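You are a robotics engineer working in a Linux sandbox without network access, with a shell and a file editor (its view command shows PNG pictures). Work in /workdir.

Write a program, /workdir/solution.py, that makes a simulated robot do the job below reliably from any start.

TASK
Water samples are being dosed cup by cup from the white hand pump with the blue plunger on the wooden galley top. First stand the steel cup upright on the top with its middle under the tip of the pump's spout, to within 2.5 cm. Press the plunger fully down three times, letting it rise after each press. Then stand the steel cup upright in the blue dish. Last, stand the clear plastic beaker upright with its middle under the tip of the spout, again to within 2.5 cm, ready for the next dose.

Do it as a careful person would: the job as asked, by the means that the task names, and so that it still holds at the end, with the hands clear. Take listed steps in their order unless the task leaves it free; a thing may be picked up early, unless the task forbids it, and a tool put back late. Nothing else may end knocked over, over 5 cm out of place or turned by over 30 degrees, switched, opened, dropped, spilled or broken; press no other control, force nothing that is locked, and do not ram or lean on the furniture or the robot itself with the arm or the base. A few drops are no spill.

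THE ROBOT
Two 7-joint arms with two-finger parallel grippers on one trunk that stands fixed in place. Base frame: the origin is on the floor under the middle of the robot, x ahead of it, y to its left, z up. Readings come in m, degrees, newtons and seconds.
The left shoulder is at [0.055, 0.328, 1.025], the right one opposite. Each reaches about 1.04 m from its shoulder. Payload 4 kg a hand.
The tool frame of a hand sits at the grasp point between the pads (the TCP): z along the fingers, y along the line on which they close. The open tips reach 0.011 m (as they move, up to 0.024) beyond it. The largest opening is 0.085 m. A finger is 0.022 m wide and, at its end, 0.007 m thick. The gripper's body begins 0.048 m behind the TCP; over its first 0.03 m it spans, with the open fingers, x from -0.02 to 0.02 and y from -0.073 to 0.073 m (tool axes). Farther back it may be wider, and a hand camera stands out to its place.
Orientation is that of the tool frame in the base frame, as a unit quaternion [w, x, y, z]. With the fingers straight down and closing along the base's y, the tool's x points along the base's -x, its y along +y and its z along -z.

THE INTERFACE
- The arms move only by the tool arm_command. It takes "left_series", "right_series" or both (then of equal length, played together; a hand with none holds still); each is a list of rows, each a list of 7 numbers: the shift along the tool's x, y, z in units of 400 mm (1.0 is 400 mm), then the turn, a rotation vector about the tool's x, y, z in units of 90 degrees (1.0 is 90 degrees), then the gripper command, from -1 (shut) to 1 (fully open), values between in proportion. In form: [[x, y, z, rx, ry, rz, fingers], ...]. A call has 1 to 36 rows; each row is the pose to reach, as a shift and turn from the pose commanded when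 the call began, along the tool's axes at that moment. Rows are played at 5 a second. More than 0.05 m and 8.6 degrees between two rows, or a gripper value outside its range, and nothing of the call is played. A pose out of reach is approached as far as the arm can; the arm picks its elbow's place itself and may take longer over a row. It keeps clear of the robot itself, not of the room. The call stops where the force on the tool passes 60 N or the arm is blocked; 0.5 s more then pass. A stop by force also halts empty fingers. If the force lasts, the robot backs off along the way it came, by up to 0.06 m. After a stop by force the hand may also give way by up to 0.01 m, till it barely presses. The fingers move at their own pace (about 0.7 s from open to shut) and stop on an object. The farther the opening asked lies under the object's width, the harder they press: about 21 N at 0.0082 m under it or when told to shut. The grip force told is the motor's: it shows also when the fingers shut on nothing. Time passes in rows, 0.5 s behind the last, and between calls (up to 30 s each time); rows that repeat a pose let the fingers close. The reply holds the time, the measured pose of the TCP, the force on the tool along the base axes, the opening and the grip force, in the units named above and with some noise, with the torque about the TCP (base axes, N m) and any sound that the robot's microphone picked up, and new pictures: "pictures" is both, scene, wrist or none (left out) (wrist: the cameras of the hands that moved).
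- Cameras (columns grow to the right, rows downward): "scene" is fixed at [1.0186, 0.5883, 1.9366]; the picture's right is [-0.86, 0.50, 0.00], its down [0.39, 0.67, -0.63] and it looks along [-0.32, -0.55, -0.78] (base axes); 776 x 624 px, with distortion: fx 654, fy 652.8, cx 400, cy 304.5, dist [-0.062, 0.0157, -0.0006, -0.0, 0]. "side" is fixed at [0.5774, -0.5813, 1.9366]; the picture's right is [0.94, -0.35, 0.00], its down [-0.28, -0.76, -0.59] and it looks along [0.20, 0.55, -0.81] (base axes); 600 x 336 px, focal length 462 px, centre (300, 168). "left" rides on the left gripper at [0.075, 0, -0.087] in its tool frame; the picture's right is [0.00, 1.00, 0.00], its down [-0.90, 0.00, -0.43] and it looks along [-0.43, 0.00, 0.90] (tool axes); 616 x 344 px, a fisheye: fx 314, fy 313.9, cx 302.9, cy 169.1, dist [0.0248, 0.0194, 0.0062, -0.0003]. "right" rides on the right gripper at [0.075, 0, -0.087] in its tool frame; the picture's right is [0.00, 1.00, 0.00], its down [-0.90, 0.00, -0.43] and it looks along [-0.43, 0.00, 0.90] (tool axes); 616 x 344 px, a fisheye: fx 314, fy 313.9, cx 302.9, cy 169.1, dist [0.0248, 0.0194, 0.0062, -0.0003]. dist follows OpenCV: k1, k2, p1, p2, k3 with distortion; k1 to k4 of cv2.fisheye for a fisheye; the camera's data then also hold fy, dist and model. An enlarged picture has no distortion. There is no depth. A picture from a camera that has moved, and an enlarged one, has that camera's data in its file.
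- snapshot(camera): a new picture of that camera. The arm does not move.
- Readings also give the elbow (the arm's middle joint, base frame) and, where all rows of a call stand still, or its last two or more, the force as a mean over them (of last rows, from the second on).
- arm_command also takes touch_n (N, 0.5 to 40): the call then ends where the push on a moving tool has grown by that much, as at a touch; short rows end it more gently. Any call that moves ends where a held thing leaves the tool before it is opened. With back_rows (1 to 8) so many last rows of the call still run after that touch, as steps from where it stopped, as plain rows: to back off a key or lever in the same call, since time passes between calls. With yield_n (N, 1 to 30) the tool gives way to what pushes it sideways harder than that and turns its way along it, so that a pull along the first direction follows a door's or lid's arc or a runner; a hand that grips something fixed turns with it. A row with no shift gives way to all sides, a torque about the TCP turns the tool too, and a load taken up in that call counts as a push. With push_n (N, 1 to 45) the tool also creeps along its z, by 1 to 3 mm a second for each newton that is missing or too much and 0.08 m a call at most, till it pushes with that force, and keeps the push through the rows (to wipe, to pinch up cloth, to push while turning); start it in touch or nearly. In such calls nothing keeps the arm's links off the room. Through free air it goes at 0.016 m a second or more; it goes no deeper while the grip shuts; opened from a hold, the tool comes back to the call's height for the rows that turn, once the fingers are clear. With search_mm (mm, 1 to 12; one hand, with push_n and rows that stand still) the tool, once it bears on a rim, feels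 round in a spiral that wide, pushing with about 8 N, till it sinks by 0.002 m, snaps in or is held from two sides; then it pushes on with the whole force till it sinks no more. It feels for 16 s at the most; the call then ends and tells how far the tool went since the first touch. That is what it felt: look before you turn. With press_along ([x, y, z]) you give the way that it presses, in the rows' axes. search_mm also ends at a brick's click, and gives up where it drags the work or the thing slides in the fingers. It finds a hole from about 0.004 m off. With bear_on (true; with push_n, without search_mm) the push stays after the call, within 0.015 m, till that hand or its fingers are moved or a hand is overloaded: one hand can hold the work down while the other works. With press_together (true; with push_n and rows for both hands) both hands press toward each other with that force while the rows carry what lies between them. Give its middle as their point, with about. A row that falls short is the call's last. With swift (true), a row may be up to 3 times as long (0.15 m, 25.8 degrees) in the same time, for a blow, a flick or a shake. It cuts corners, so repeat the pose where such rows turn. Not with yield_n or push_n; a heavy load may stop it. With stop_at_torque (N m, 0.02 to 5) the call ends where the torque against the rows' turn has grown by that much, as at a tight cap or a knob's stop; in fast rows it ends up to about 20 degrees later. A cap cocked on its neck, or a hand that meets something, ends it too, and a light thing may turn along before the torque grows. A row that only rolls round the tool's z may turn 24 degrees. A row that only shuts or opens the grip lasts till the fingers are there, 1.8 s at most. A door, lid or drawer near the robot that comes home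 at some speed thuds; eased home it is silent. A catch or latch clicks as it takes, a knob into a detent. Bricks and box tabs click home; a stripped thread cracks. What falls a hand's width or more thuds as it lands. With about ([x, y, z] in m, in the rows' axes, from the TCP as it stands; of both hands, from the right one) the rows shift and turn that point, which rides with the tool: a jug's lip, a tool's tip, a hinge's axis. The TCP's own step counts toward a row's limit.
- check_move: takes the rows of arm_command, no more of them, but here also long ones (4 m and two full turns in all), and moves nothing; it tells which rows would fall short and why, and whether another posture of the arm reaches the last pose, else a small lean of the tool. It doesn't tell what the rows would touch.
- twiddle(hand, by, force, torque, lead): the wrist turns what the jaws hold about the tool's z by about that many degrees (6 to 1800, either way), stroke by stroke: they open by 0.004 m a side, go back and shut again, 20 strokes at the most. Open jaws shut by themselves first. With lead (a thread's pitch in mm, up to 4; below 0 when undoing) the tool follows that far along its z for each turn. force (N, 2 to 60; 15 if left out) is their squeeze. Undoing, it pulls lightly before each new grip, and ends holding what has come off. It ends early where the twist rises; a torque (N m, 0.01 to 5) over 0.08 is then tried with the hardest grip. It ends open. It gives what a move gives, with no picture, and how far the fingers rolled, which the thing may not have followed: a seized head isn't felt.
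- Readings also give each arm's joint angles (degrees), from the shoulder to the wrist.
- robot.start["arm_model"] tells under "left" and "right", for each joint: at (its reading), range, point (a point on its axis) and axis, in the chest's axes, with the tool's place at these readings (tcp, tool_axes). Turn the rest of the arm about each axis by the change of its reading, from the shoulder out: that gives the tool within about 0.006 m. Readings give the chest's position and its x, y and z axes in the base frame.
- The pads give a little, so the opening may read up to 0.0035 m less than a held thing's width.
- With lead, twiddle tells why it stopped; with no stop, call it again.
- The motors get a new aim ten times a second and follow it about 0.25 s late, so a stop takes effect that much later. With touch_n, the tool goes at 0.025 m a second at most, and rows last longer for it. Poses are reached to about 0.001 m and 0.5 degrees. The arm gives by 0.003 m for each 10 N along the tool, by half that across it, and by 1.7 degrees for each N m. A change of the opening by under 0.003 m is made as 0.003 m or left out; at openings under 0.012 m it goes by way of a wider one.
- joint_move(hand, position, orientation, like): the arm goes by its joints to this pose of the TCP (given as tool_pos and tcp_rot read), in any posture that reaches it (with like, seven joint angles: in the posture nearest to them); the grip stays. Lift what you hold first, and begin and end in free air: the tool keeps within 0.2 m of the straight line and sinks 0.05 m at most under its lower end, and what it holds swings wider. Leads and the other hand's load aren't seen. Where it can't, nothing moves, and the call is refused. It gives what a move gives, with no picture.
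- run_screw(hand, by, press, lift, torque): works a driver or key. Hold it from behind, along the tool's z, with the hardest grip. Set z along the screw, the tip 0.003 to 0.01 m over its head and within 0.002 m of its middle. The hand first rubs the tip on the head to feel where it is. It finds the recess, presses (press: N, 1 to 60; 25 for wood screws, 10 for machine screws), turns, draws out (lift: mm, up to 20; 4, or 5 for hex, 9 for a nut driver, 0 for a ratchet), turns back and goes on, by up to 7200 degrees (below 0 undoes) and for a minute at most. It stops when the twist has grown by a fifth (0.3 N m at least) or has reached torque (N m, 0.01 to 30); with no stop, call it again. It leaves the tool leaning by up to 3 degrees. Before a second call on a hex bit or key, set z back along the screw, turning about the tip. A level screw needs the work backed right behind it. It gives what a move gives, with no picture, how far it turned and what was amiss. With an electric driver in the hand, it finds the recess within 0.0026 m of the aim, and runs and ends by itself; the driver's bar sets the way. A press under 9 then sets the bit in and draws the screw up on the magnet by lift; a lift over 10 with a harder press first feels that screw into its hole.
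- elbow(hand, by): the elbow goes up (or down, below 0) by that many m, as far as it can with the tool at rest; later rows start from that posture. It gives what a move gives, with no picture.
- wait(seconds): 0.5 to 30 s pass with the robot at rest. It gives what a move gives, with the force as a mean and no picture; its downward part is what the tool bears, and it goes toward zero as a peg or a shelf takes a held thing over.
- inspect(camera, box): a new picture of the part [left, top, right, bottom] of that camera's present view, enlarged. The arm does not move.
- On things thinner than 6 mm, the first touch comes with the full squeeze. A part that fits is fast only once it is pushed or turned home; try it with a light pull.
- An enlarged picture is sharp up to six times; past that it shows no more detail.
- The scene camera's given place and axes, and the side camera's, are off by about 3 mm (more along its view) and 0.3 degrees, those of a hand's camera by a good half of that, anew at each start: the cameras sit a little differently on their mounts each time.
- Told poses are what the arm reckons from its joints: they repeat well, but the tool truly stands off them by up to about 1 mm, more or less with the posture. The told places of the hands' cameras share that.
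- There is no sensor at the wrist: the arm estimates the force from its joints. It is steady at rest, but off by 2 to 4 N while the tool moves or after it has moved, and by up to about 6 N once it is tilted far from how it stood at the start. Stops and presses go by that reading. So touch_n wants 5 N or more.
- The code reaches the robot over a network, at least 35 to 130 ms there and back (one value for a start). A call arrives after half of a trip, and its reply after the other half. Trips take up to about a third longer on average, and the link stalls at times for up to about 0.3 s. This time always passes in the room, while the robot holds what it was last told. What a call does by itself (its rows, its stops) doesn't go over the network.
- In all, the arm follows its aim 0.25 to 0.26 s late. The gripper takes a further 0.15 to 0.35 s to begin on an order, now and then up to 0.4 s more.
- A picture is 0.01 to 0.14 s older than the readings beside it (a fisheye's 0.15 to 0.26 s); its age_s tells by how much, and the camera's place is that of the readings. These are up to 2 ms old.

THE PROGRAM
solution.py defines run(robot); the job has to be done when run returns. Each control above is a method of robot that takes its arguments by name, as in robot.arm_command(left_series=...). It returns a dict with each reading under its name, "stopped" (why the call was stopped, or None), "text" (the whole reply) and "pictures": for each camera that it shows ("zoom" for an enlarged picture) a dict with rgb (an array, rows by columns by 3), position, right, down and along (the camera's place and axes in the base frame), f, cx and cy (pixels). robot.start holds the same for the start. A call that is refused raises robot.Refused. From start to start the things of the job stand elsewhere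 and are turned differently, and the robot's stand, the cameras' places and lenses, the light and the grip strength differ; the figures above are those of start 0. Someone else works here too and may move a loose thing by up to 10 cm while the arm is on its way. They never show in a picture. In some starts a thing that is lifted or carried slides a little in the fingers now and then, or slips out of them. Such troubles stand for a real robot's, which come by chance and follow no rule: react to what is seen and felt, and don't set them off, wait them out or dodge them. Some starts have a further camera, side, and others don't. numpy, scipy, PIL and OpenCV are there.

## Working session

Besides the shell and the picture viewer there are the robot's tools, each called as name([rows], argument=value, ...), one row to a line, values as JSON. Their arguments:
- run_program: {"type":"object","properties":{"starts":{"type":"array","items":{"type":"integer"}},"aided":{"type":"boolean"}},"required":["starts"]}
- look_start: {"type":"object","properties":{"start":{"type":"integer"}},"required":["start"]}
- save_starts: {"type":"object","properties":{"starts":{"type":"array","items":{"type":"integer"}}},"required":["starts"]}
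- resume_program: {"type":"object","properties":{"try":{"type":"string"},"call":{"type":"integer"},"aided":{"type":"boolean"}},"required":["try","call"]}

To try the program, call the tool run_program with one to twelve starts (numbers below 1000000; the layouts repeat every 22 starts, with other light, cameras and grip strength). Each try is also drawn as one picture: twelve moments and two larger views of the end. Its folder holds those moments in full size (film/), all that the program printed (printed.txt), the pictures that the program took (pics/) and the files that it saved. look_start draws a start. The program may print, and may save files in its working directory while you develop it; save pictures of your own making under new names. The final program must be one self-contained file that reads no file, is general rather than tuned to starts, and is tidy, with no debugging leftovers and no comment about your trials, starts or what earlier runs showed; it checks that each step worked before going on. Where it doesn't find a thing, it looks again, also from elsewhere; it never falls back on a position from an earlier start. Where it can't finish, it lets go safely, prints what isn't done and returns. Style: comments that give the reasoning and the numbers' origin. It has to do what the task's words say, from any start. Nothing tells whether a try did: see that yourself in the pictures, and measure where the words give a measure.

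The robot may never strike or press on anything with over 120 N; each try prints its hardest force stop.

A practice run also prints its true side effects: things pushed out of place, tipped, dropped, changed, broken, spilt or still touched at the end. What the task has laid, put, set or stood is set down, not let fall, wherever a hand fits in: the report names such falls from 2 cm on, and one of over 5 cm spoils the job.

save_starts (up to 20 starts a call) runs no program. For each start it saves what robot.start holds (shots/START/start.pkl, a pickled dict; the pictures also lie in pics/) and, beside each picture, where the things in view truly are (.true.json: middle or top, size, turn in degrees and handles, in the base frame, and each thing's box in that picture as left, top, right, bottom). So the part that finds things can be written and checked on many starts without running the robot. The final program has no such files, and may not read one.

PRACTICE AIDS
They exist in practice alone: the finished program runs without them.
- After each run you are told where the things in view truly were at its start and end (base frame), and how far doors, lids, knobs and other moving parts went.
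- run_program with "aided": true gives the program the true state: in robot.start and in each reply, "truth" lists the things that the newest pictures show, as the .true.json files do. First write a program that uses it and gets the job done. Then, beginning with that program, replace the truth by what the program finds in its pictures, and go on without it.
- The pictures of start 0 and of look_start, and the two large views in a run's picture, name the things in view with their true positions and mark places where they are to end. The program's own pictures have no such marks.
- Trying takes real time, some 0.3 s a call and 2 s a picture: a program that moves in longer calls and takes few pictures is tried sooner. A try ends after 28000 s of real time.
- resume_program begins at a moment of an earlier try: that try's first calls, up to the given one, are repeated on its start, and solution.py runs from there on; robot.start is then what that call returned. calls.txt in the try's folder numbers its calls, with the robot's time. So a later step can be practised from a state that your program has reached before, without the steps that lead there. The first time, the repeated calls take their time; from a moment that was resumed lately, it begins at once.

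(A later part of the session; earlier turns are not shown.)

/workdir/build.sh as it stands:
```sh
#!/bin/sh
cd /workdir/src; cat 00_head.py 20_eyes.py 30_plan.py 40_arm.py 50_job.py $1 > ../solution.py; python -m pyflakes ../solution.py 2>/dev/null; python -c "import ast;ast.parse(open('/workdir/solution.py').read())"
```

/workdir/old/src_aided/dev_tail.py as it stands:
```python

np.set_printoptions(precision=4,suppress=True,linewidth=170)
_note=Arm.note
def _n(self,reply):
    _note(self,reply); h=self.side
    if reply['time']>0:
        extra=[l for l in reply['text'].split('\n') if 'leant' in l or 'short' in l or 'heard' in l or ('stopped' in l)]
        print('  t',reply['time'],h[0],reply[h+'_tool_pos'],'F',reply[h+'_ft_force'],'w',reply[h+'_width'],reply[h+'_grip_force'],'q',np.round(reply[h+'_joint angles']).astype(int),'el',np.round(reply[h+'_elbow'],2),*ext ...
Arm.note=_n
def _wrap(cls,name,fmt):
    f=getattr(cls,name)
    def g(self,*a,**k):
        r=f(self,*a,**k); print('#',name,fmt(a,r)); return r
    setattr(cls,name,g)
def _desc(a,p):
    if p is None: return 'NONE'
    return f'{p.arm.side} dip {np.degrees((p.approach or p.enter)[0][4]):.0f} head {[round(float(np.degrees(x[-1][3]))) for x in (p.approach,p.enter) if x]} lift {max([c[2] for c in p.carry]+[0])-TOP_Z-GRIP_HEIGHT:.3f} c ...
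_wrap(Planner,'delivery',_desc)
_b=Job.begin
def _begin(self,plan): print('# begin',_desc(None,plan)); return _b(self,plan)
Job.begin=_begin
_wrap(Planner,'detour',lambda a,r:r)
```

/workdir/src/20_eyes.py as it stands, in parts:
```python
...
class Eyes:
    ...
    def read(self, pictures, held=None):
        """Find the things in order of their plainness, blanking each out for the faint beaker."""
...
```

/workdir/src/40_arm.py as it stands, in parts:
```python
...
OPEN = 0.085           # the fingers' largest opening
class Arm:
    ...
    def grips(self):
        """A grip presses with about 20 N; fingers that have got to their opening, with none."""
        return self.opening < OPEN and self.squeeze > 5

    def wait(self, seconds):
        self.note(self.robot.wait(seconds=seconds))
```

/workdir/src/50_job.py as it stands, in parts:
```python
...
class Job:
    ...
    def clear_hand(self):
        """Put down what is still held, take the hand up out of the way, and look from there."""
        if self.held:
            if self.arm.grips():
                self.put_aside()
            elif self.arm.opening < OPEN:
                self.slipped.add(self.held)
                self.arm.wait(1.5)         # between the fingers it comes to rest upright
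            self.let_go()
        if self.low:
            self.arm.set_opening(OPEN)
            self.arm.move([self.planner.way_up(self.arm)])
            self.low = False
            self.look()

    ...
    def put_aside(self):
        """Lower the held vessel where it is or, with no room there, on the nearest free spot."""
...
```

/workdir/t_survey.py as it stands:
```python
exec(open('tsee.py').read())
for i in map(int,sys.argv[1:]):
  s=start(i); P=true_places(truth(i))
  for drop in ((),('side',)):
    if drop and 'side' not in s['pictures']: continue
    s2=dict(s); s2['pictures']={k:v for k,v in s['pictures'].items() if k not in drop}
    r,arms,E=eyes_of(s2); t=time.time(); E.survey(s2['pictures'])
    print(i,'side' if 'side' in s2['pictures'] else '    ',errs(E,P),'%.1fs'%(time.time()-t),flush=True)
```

```bash
cd /workdir; export OMP_NUM_THREADS=1; python t_survey.py $(seq 0 2 39) 110 112 116 > /tmp/s1.txt 2>&1 & python t_survey.py $(seq 1 2 39) 111 113 117 > /tmp/s2.txt 2>&1; wait; cat /tmp/s1.txt /tmp/s2.txt | wc -l; grep -h -E '!!!|MISSING|Error' /tmp/s1.txt /tmp/s2.txt; ./build.sh dev_tail.py
```

```text
92
```

run_program(starts=[114,115,118,119,120,121,122,123])

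```text
start 114: the program ran to its end; ended at 238 s after 208 calls; force stops 0; side effects: none; picture: runs/015_start114/film.png
truly, at the start (base frame, m): steel cup middle [0.916, 0.032, 0.94], turned -96.0 degrees; galley top top [0.78, 0.02, 0.9], turned -90.0 degrees; galley pump plunger middle [0.96, -0.3, 1.084], slid to -0.0 (shut 0.0, open 0.03); weighing dish middle [0.831, 0.244, 0.917], turned -59.0 degrees; mixing beaker middle [0.613, -0.128, 0.938], turned 41.0 degrees; filter cleaning crank middle [0.443, -0.568, 1.125], turned to 0.0 degrees (shut 0.0, open 360.0)
truly, at the end (base frame, m): steel cup middle [0.83, 0.248, 0.944], turned -79.0 degrees; galley top top [0.78, 0.02, 0.9], turned -90.0 degrees; galley pump plunger middle [0.96, -0.3, 1.084], slid to -0.0 (shut 0.0, open 0.03); weighing dish middle [0.831, 0.244, 0.917], turned -59.0 degrees; mixing beaker middle [0.861, -0.301, 0.938], turned 22.0 degrees; cross screwdriver middle [0.776, -0.514, 0.955], turned -176.0 degrees; filter cleaning crank middle [0.443, -0.568, 1.125], turned to 0.0 degrees (shut 0.0, open 360.0); spanner middle [0.807, -0.61, 0.944], turned 175.0 degrees
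truly, parts that move: galley pump plunger slides from 0 (shut) to 30 (open) mm: -0 at the start, -0 to 30 on the way, -0 at the end; filter cleaning crank turns from 0 (shut) to 360 (open) degrees: 0 at the start, 0 to 0 on the way, 0 at the end; cutlery drawer slides from 0 (shut) to 320 (open) mm: 0 at the start, 0 to 0 on the way, 0 at the end; galley side flap turns from 0 (shut) to 90 (open) degrees: -0 at the start, -0 to -0 on the way, -0 at the end
Done: the dosed cup stands in the dish and the beaker under the spout.
robot time 237.5 looks 42

start 115: the program ran to its end; ended at 279 s after 253 calls; force stops 0; side effects: none; picture: runs/015_start115/film.png
truly, at the start (base frame, m): steel cup middle [0.724, 0.036, 0.94], turned 20.0 degrees; galley top top [0.78, 0.02, 0.9], turned -90.0 degrees; galley pump plunger middle [0.96, -0.3, 1.084], slid to -0.0 (shut 0.0, open 0.03); weighing dish middle [0.926, -0.034, 0.917], turned -94.0 degrees; mixing beaker middle [0.751, -0.306, 0.938], turned 175.0 degrees; filter cleaning crank middle [0.443, -0.568, 1.125], turned to 0.0 degrees (shut 0.0, open 360.0); dust extractor start button middle [-0.02, -0.494, 1.11], slid to -0.0 (shut 0.0, open 0.005)
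truly, at the end (base frame, m): steel cup middle [0.927, -0.033, 0.944], turned -10.0 degrees; galley top top [0.78, 0.02, 0.9], turned -90.0 degrees; galley pump plunger middle [0.96, -0.3, 1.084], slid to -0.0 (shut 0.0, open 0.03); weighing dish middle [0.926, -0.034, 0.917], turned -94.0 degrees; mixing beaker middle [0.861, -0.302, 0.938], turned 154.0 degrees; cross screwdriver middle [0.776, -0.514, 0.955], turned -176.0 degrees; filter cleaning crank middle [0.443, -0.568, 1.125], turned to 0.0 degrees (shut 0.0, open 360.0); spanner middle [0.807, -0.61, 0.944], turned 175.0 degrees
truly, parts that move: galley pump plunger slides from 0 (shut) to 30 (open) mm: -0 at the start, -0 to 30 on the way, -0 at the end; filter cleaning crank turns from 0 (shut) to 360 (open) degrees: 0 at the start, 0 to 0 on the way, 0 at the end; dust extractor start button slides from 0 (shut) to 5 (open) mm: -0 at the start, -0 to -0 on the way, -0 at the end; cutlery drawer slides from 0 (shut) to 320 (open) mm: 0 at the start, 0 to 0 on the way, 0 at the end
Done: the dosed cup stands in the dish and the beaker under the spout.
robot time 278.7 looks 52

start 118: the program ran to its end; ended at 232 s after 207 calls; force stops 0; side effects: none; picture: runs/015_start118/film.png
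truly, at the start (base frame, m): steel cup middle [0.592, -0.01, 0.94], turned -36.0 degrees; galley top top [0.78, 0.02, 0.9], turned -90.0 degrees; galley pump plunger middle [0.96, -0.3, 1.084], slid to -0.0 (shut 0.0, open 0.03); weighing dish middle [0.732, 0.185, 0.917], turned -127.0 degrees; mixing beaker middle [0.789, -0.139, 0.938], turned 56.0 degrees; filter cleaning crank middle [0.443, -0.568, 1.125], turned to 0.0 degrees (shut 0.0, open 360.0)
truly, at the end (base frame, m): steel cup middle [0.735, 0.187, 0.944], turned -10.0 degrees; galley top top [0.78, 0.02, 0.9], turned -90.0 degrees; galley pump plunger middle [0.96, -0.3, 1.084], slid to -0.0 (shut 0.0, open 0.03); weighing dish middle [0.732, 0.185, 0.917], turned -127.0 degrees; mixing beaker middle [0.863, -0.301, 0.938], turned 44.0 degrees; cross screwdriver middle [0.776, -0.514, 0.955], turned -176.0 degrees; filter cleaning crank middle [0.443, -0.568, 1.125], turned to 0.0 degrees (shut 0.0, open 360.0); spanner middle [0.807, -0.61, 0.944], turned 175.0 degrees
truly, parts that move: galley pump plunger slides from 0 (shut) to 30 (open) mm: -0 at the start, -0 to 30 on the way, -0 at the end; filter cleaning crank turns from 0 (shut) to 360 (open) degrees: 0 at the start, 0 to 0 on the way, 0 at the end; cutlery drawer slides from 0 (shut) to 320 (open) mm: 0 at the start, 0 to 0 on the way, 0 at the end; galley side flap turns from 0 (shut) to 90 (open) degrees: -0 at the start, -0 to -0 on the way, -0 at the end
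Done: the dosed cup stands in the dish and the beaker under the spout.
robot time 231.6 looks 41

start 119: the program ran to its end; ended at 221 s after 195 calls; force stops 0; side effects: none; picture: runs/015_start119/film.png
truly, at the start (base frame, m): steel cup middle [0.498, 0.423, 0.94], turned 129.0 degrees; galley top top [0.537, 0.566, 0.9], turned -45.0 degrees; galley pump plunger middle [0.891, 0.467, 1.084], slid to -0.0 (shut 0.0, open 0.03); weighing dish middle [0.428, 0.838, 0.917], turned 93.0 degrees; mixing beaker middle [0.672, 0.327, 0.938], turned -65.0 degrees; filter cleaning crank middle [0.715, -0.088, 1.125], turned to 0.0 degrees (shut 0.0, open 360.0)
truly, at the end (base frame, m): steel cup middle [0.429, 0.835, 0.944], turned -179.0 degrees; galley top top [0.537, 0.566, 0.9], turned -45.0 degrees; galley pump plunger middle [0.891, 0.467, 1.084], slid to -0.0 (shut 0.0, open 0.03); weighing dish middle [0.428, 0.838, 0.917], turned 93.0 degrees; mixing beaker middle [0.822, 0.398, 0.938], turned -60.0 degrees; cross screwdriver middle [0.913, 0.185, 0.955], turned -131.0 degrees; filter cleaning crank middle [0.715, -0.088, 1.125], turned to 0.0 degrees (shut 0.0, open 360.0)
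truly, parts that move: galley pump plunger slides from 0 (shut) to 30 (open) mm: -0 at the start, -0 to 30 on the way, -0 at the end; filter cleaning crank turns from 0 (shut) to 360 (open) degrees: 0 at the start, 0 to 0 on the way, 0 at the end; dust extractor start button slides from 0 (shut) to 5 (open) mm: -0 at the start, -0 to -0 on the way, -0 at the end; dust extractor stop button slides from 0 (shut) to 5 (open) mm: -0 at the start, -0 to -0 on the way, -0 at the end; cutlery drawer slides from 0 (shut) to 320 (open) mm: 0 at the start, 0 to 0 on the way, 0 at the end; galley side flap turns from 0 (shut) to 90 (open) degrees: -0 at the start, -0 to -0 on the way, -0 at the end
Done: the dosed cup stands in the dish and the beaker under the spout.
robot time 221.1 looks 39

start 120: the program ran to its end; ended at 242 s after 198 calls; force stops 0; side effects: none; picture: runs/015_start120/film.png
truly, at the start (base frame, m): steel cup middle [0.52, 0.573, 0.94], turned 55.0 degrees; galley top top [0.537, 0.566, 0.9], turned -45.0 degrees; galley pump plunger middle [0.891, 0.467, 1.084], slid to -0.0 (shut 0.0, open 0.03); weighing dish middle [0.533, 0.772, 0.917], turned -118.0 degrees; mixing beaker middle [0.597, 0.286, 0.938], turned 143.0 degrees; dust extractor start button middle [0.335, -0.363, 1.11], slid to -0.0 (shut 0.0, open 0.005); dust extractor stop button middle [0.289, -0.409, 1.11], slid to -0.0 (shut 0.0, open 0.005); filter cleaning crank middle [0.715, -0.088, 1.125], turned to 0.0 degrees (shut 0.0, open 360.0)
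truly, at the end (base frame, m): steel cup middle [0.534, 0.773, 0.944], turned 92.0 degrees; galley top top [0.537, 0.566, 0.9], turned -45.0 degrees; galley pump plunger middle [0.891, 0.467, 1.084], slid to -0.0 (shut 0.0, open 0.03); weighing dish middle [0.533, 0.772, 0.917], turned -118.0 degrees; mixing beaker middle [0.822, 0.396, 0.938], turned 143.0 degrees; dust extractor start button middle [0.335, -0.363, 1.11], slid to -0.0 (shut 0.0, open 0.005); dust extractor stop button middle [0.289, -0.409, 1.11], slid to -0.0 (shut 0.0, open 0.005); cross screwdriver middle [0.913, 0.185, 0.955], turned -131.0 degrees; filter cleaning crank middle [0.715, -0.088, 1.125], turned to 0.0 degrees (shut 0.0, open 360.0)
truly, parts that move: galley pump plunger slides from 0 (shut) to 30 (open) mm: -0 at the start, -0 to 30 on the way, -0 at the end; dust extractor start button slides from 0 (shut) to 5 (open) mm: -0 at the start, -0 to -0 on the way, -0 at the end; dust extractor stop button slides from 0 (shut) to 5 (open) mm: -0 at the start, -0 to -0 on the way, -0 at the end; filter cleaning crank turns from 0 (shut) to 360 (open) degrees: 0 at the start, 0 to 0 on the way, 0 at the end; cutlery drawer slides from 0 (shut) to 320 (open) mm: 0 at the start, 0 to 0 on the way, 0 at the end
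Done: the dosed cup stands in the dish and the beaker under the spout.
robot time 241.9 looks 38

start 121: the program ran to its end; ended at 317 s after 267 calls; force stops 0; side effects: none; picture: runs/015_start121/film.png
truly, at the start (base frame, m): steel cup middle [0.612, 0.011, 0.94], turned 24.0 degrees; galley top top [0.78, 0.02, 0.9], turned -90.0 degrees; galley pump plunger middle [0.96, -0.3, 1.084], slid to -0.0 (shut 0.0, open 0.03); weighing dish middle [0.779, 0.012, 0.917], turned -21.0 degrees; mixing beaker middle [0.587, -0.12, 0.938], turned 76.0 degrees; filter cleaning crank middle [0.443, -0.568, 1.125], turned to 0.0 degrees (shut 0.0, open 360.0); dust extractor start button middle [-0.02, -0.494, 1.11], slid to -0.0 (shut 0.0, open 0.005)
truly, at the end (base frame, m): steel cup middle [0.779, 0.015, 0.944], turned 30.0 degrees; galley top top [0.78, 0.02, 0.9], turned -90.0 degrees; galley pump plunger middle [0.96, -0.3, 1.084], slid to -0.0 (shut 0.0, open 0.03); weighing dish middle [0.779, 0.012, 0.917], turned -21.0 degrees; mixing beaker middle [0.861, -0.302, 0.938], turned 47.0 degrees; cross screwdriver middle [0.776, -0.514, 0.955], turned -176.0 degrees; filter cleaning crank middle [0.443, -0.568, 1.125], turned to 0.0 degrees (shut 0.0, open 360.0)
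truly, parts that move: galley pump plunger slides from 0 (shut) to 30 (open) mm: -0 at the start, -0 to 30 on the way, -0 at the end; filter cleaning crank turns from 0 (shut) to 360 (open) degrees: 0 at the start, 0 to 0 on the way, 0 at the end; dust extractor start button slides from 0 (shut) to 5 (open) mm: -0 at the start, -0 to -0 on the way, -0 at the end; cutlery drawer slides from 0 (shut) to 320 (open) mm: 0 at the start, 0 to 0 on the way, 0 at the end
Planning anew: the steel cup has slid in the fingers.
Planning anew: the steel cup has slid in the fingers.
Done: the dosed cup stands in the dish and the beaker under the spout.
robot time 316.9 looks 55

start 122: the program ran to its end; ended at 237 s after 200 calls; force stops 0; side effects: none; picture: runs/015_start122/film.png
truly, at the start (base frame, m): steel cup middle [0.482, -0.378, 0.94], turned -29.0 degrees; galley top top [0.636, -0.467, 0.9], turned -135.0 degrees; galley pump plunger middle [0.537, -0.82, 1.084], slid to -0.0 (shut 0.0, open 0.03); weighing dish middle [0.752, -0.18, 0.917], turned 83.0 degrees; mixing beaker middle [0.709, -0.487, 0.938], turned 6.0 degrees
truly, at the end (base frame, m): steel cup middle [0.751, -0.182, 0.944], turned 10.0 degrees; galley top top [0.636, -0.467, 0.9], turned -135.0 degrees; galley pump plunger middle [0.537, -0.82, 1.084], slid to -0.0 (shut 0.0, open 0.03); weighing dish middle [0.752, -0.18, 0.917], turned 83.0 degrees; mixing beaker middle [0.466, -0.75, 0.938], turned -37.0 degrees; cross screwdriver middle [0.256, -0.842, 0.955], turned 139.0 degrees; filter cleaning crank middle [-0.017, -0.644, 1.125], turned to 0.0 degrees (shut 0.0, open 360.0); spanner middle [0.21, -0.931, 0.944], turned 130.0 degrees
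truly, parts that move: galley pump plunger slides from 0 (shut) to 30 (open) mm: -0 at the start, -0 to 30 on the way, -0 at the end; filter cleaning crank turns from 0 (shut) to 360 (open) degrees: 0 at the start, 0 to 0 on the way, 0 at the end; cutlery drawer slides from 0 (shut) to 320 (open) mm: 0 at the start, 0 to 0 on the way, 0 at the end; galley side flap turns from 0 (shut) to 90 (open) degrees: -0 at the start, -0 to -0 on the way, -0 at the end
Done: the dosed cup stands in the dish and the beaker under the spout.
robot time 236.2 looks 40

start 123: the program ran to its end; ended at 273 s after 228 calls; force stops 0; side effects: none; picture: runs/015_start123/film.png
truly, at the start (base frame, m): steel cup middle [0.779, 0.064, 0.94], turned 89.0 degrees; galley top top [0.78, 0.02, 0.9], turned -90.0 degrees; galley pump plunger middle [0.96, -0.3, 1.084], slid to -0.0 (shut 0.0, open 0.03); weighing dish middle [0.719, 0.23, 0.917], turned 87.0 degrees; mixing beaker middle [0.697, -0.122, 0.938], turned -24.0 degrees; filter cleaning crank middle [0.443, -0.568, 1.125], turned to 0.0 degrees (shut 0.0, open 360.0)
truly, at the end (base frame, m): steel cup middle [0.72, 0.23, 0.944], turned 70.0 degrees; galley top top [0.78, 0.02, 0.9], turned -90.0 degrees; galley pump plunger middle [0.96, -0.3, 1.084], slid to -0.0 (shut 0.0, open 0.03); weighing dish middle [0.719, 0.23, 0.917], turned 87.0 degrees; mixing beaker middle [0.863, -0.297, 0.938], turned -49.0 degrees; cross screwdriver middle [0.776, -0.514, 0.955], turned -176.0 degrees; filter cleaning crank middle [0.443, -0.568, 1.125], turned to 0.0 degrees (shut 0.0, open 360.0); spanner middle [0.807, -0.61, 0.944], turned 175.0 degrees; tape measure middle [0.696, -0.692,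 0.973], turned 175.0 degrees
truly, parts that move: galley pump plunger slides from 0 (shut) to 30 (open) mm: -0 at the start, -0 to 30 on the way, -0 at the end; filter cleaning crank turns from 0 (shut) to 360 (open) degrees: 0 at the start, 0 to 0 on the way, 0 at the end; cutlery drawer slides from 0 (shut) to 320 (open) mm: 0 at the start, 0 to 0 on the way, 0 at the end; galley side flap turns from 0 (shut) to 90 (open) degrees: -0 at the start, -0 to -0 on the way, -0 at the end
Planning anew: stopped in row 10 (right hand): the held thing left the tool; the commanded pose is now the measured one.
Planning anew: the steel cup has slipped out.
Done: the dosed cup stands in the dish and the beaker under the spout.
robot time 273.1 looks 45
```

```bash
cd /workdir; cut -c1-210 runs/015_start123/log.txt | grep -n -B14 -A24 "held thing left" | head -90; for r in runs/015_*; do echo $r clicks $(grep -c click $r/log.txt) $(grep -c "RAISES Moved" $r/log.txt); done
```

```text
14-  38.3 play 3 r [0.7767 0.0639 0.9546 h19 d30.2] miss 0.4 F [-4.   0.3  0. ] w 0.0688 g 35 q [  20   51  -24   80  117   27 -111]  
15-  39.5 play 3 r [0.7767 0.0639 0.9546 h19 d30.2] miss 0.4 F [-3.9  0.3 -0.1] w 0.0688 g 21 q [  20   51  -24   80  117   27 -111]  
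16-  39.5 note_grip [-0.001  -0.0004  0.0011]
17-  39.5 delivery [0.7767 0.0639 0.9660 h19 d30.2] [0.9350 -0.0900 0.9660 h-4 d30.2] [0.8594 -0.2975 0.9660 h-28 d30.2] [0.8594 -0.2975 0.9540 h-28 d30.2]
18-  42.9 play 12 r [0.8295 0.0126 0.9660 h11 d30.2] miss 0.6 F [-3.6  2.5 -0.7] w 0.0688 g 22 q [  19   52  -21   73  105   28 -102]  
19-  42.9 look #4 pump 0.961,-0.299 sc0.78 | dish 0.719,0.231 si0.89 |  cup 0.832,0.013 held | aker 0.697,-0.126 sc0.94
20-  47.0 play 10 r [0.8823 -0.0387 0.9660 h3 d30.2] miss 0.6 F [-3.4  2.   0.5] w 0.0688 g 22 q [ 17  56 -21  63  92  30 -90]  
21-  47.0 look #5 pump 0.961,-0.299 sc0.78 | dish 0.719,0.231 si0.89 |  cup 0.884,-0.039 held | aker 0.697,-0.126 sc0.79
22-  51.5 play 10 r [0.9350 -0.0900 0.9660 h-4 d30.2] miss 1.4 F [-2.9  1.9 -1.5] w 0.0688 g 21 q [ 16  63 -22  49  84  36 -80]  
23-  51.5 look #6 pump 0.961,-0.299 sc0.78 | dish 0.719,0.231 si0.89 |  cup 0.937,-0.090 held | aker 0.697,-0.120 sc0.86
24-  55.7 play 10 r [0.9098 -0.1592 0.9660 h-12 d30.2] miss 0.7 F [-3.3  3.5 -0.7] w 0.0688 g 21 q [ 14  57 -16  60  88  37 -93]  
25-  55.7 look #7 pump 0.961,-0.299 sc0.79 | dish 0.719,0.228 sc1.00 |  cup 0.912,-0.160 held | aker 0.697,-0.120 sc0.59
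26-  59.7 play 10 r [0.8846 -0.2284 0.9660 h-20 d30.2] miss 1.0 F [-3.3  3.7 -1.9] w 0.0688 g 22 q [  12   54  -14   68   90   40 -102]  
27-  59.7 look #8 pump 0.961,-0.299 sc0.60 | dish 0.719,0.228 sc1.00 |  cup 0.887,-0.229 held | aker 0.694,-0.124 si1.00
28:  64.2 play 10 r [0.8589 -0.2978 0.9655 h-28 d30.2] miss 0.0 F [-1.1  2.2 -0.6] w 0.0667 g 18 q [  10   51  -11   73   90   43 -108]  stopped in row 10 (right hand): the held thing left the tool; the commanded 
29:>>> Planning anew: stopped in row 10 (right hand): the held thing left the tool; the commanded pose is now the measured one.
30-  65.8 play 8 r [0.8590 -0.2969 0.9605 h-28 d30.0] miss 0.0 F [-0.2  3.4  0.2] w 0.0665 g 2 q [  10   51  -11   74   91   43 -109]  stopped in row 5 (right hand): the force on the tool changed by as much as was
31-  65.8 lower RAISES Upset('the steel cup has slipped out')
32->>> Planning anew: the steel cup has slipped out.
33-  69.0 play 3 r [0.8590 -0.2969 0.9605 h-28 d30.0] miss 1.9 F [-0.5  2.5  1.4] w 0.0851 g 0 q [  10   51  -11   74   91   43 -108]  
34-  71.4 play 9 r [0.8093 -0.2705 0.9930 h-28 d30.0] miss 1.8 F [-1.6  1.9 -2.1] w 0.0851 g 0 q [  13   44  -12   82   89   46 -111]  
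35-  71.4 look #9 pump 0.961,-0.299 ri0.41 | dish 0.719,0.228 - |  cup 0.889,-0.313 ri0.86 | aker 0.694,-0.124 -
36-  74.6 play 11 r [0.7031 -0.2151 1.1600 h-28 d30.2] miss 0.7 F [-1.2 -0.1 -1.5] w 0.0851 g 0 q [ 18  26 -20  82  73  61 -93]  
37-  74.6 look #10 pump 0.962,-0.301 sc0.77 | dish 0.719,0.228 sc1.00 |  cup 0.889,-0.313 sc0.96 | aker 0.696,-0.126 sc1.00
38-== begin right [0.7572 -0.3159 1.1600 h1 d20.0] [0.8261 -0.3145 0.9762 h1 d20.0] [0.8872 -0.3133 0.9540 h1 d20.0] carry [0.8872 -0.3133 0.9660 h1 d20.0] [0.8735 -0.3072 0.9660 h2 d20.0] [0.8599 -0.3012 0.9660 h
39-  82.7 swing r [0.7569 -0.3166 1.1601 h1 d19.9] miss 0.0 F [-2.3  2.1 -1.2] w 0.0851 g 0 q [ 38  24  52 103  56 -21 -68]  
40-  83.5 play 1 r [0.7572 -0.3159 1.1600 h1 d20.0] miss 1.1 F [-2.2  2.5 -1.2] w 0.0851 g 0 q [ 38  24  52 103  56 -21 -68]  
41-  83.5 look #11 pump 0.961,-0.301 sc0.78 | dish 0.718,0.228 sc1.00 |  cup 0.889,-0.314 sc0.96 | aker 0.696,-0.126 si1.00
42-  83.5 aim_at [0.8865 -0.3141 0.9540 h1 d20.0]
43-  86.0 play 8 r [0.8048 -0.3157 1.0314 h1 d20.0] miss 1.5 F [-3.8  2.8  0.1] w 0.0851 g 0 q [ 35  45  55 104  34 -39 -60]  
44-  86.0 look #12 pump 0.961,-0.301 ri0.47 | dish 0.718,0.228 - |  cup 0.889,-0.313 ri0.88 | aker 0.696,-0.126 -
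45-  86.0 aim_at [0.8866 -0.3126 0.9540 h1 d20.0]
46-  88.2 play 6 r [0.8255 -0.3138 0.9762 h1 d20.0] miss 0.6 F [-3.8  2.6  0.7] w 0.0851 g 0 q [ 34  54  54 102  27 -42 -58]  
47-  88.2 look #13 pump 0.961,-0.301 - | dish 0.718,0.228 - |  cup 0.889,-0.314 ri0.95 | aker 0.696,-0.126 -
48-  88.2 aim_at [0.8867 -0.3135 0.9540 h1 d20.0]
49-  91.6 play 12 r [0.8867 -0.3135 0.9540 h1 d20.0] miss 0.6 F [-4.6  2.5  0.3] w 0.0851 g 0 q [ 29  60  51  88  29 -36 -63]  
50-  93.3 play 3 r [0.8868 -0.3135 0.9546 h1 d20.4] miss 0.4 F [-4.3  3.   0.1] w 0.0692 g 34 q [ 29  60  51  88  29 -36 -63]  
51-  94.5 play 3 r [0.8868 -0.3135 0.9546 h1 d20.4] miss 0.4 F [-4.1  2.9 -0.1] w 0.0692 g 22 q [ 29  60  51  88  29 -36 -63]  
52-  94.5 note_grip [-0.0033 -0.0015  0.0021]
53-  94.5 delivery [0.8868 -0.3135 0.9660 h1 d20.4] [0.8729 -0.3071 0.9660 h2 d20.4] [0.8590 -0.3008 0.9660 h2 d20.4] [0.8590 -0.3008 0.9540 h2 d20.4]
runs/015_start114 clicks 3 1
runs/015_start115 clicks 3 1
runs/015_start118 clicks 3 0
runs/015_start119 clicks 3 0
runs/015_start120 clicks 3 0
runs/015_start121 clicks 3 1
runs/015_start122 clicks 3 0
runs/015_start123 clicks 3 0
```

View /workdir/runs/015_start123/film.png

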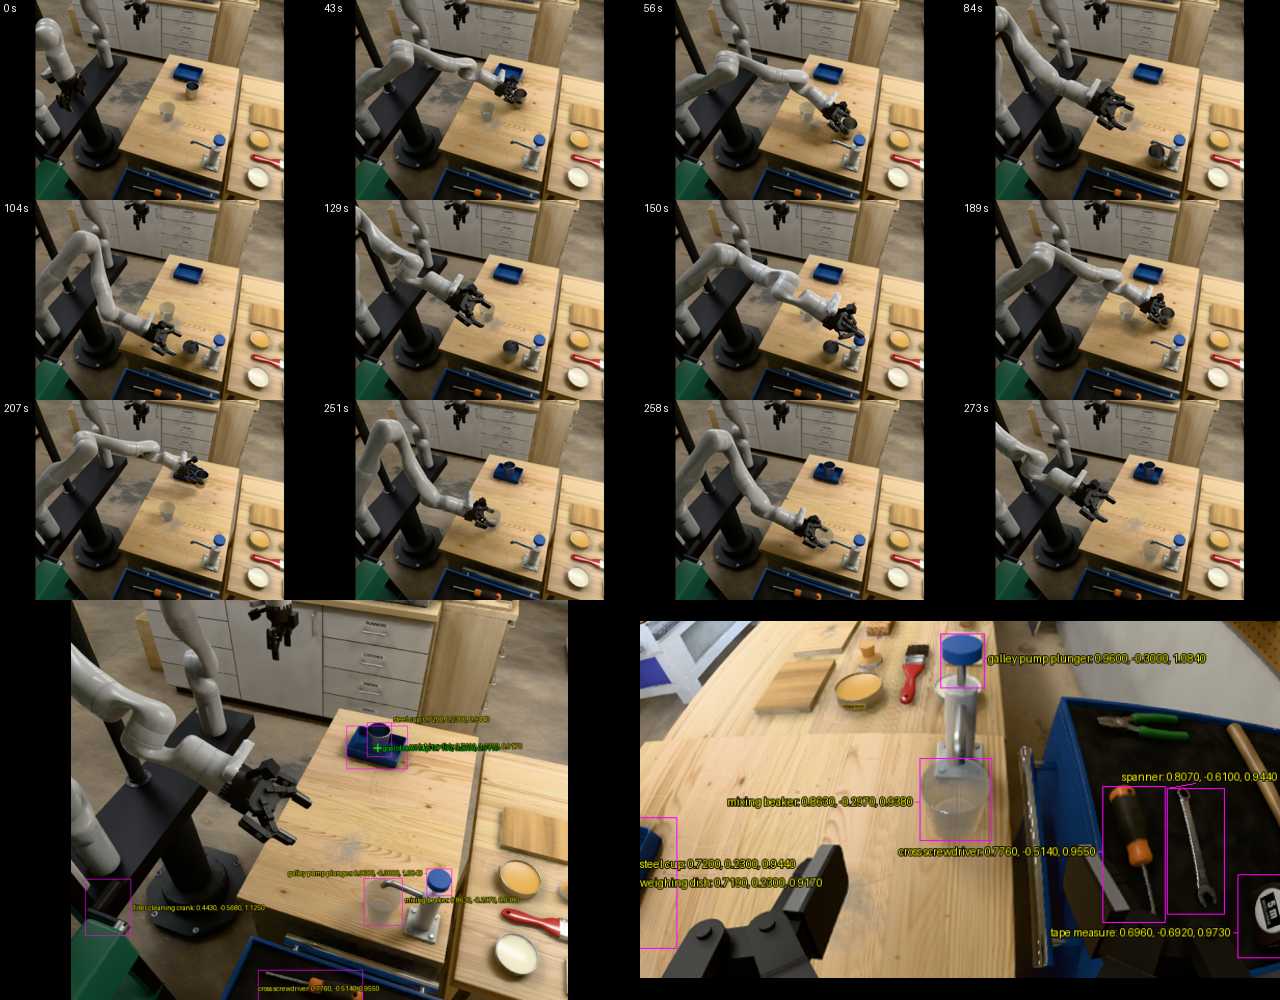

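```bash
cd /workdir; python - <<'E'
s=open('src/50_job.py').read()
a='''            if self.arm.grips():
                self.put_aside()
            elif self.arm.opening < OPEN:
                self.slipped.add(self.held)
                self.arm.wait(1.5)         # between the fingers it comes to rest upright
'''
b='''            self.arm.wait(1.5)             # should it have slipped, it comes to rest meanwhile
            if self.arm.grips():
                self.put_aside()
            elif self.arm.opening < OPEN:
                self.slipped.add(self.held)
'''
assert a in s; open('src/50_job.py','w').write(s.replace(a,b))
E
./build.sh dev_tail.py
```

```text
(no output)
```

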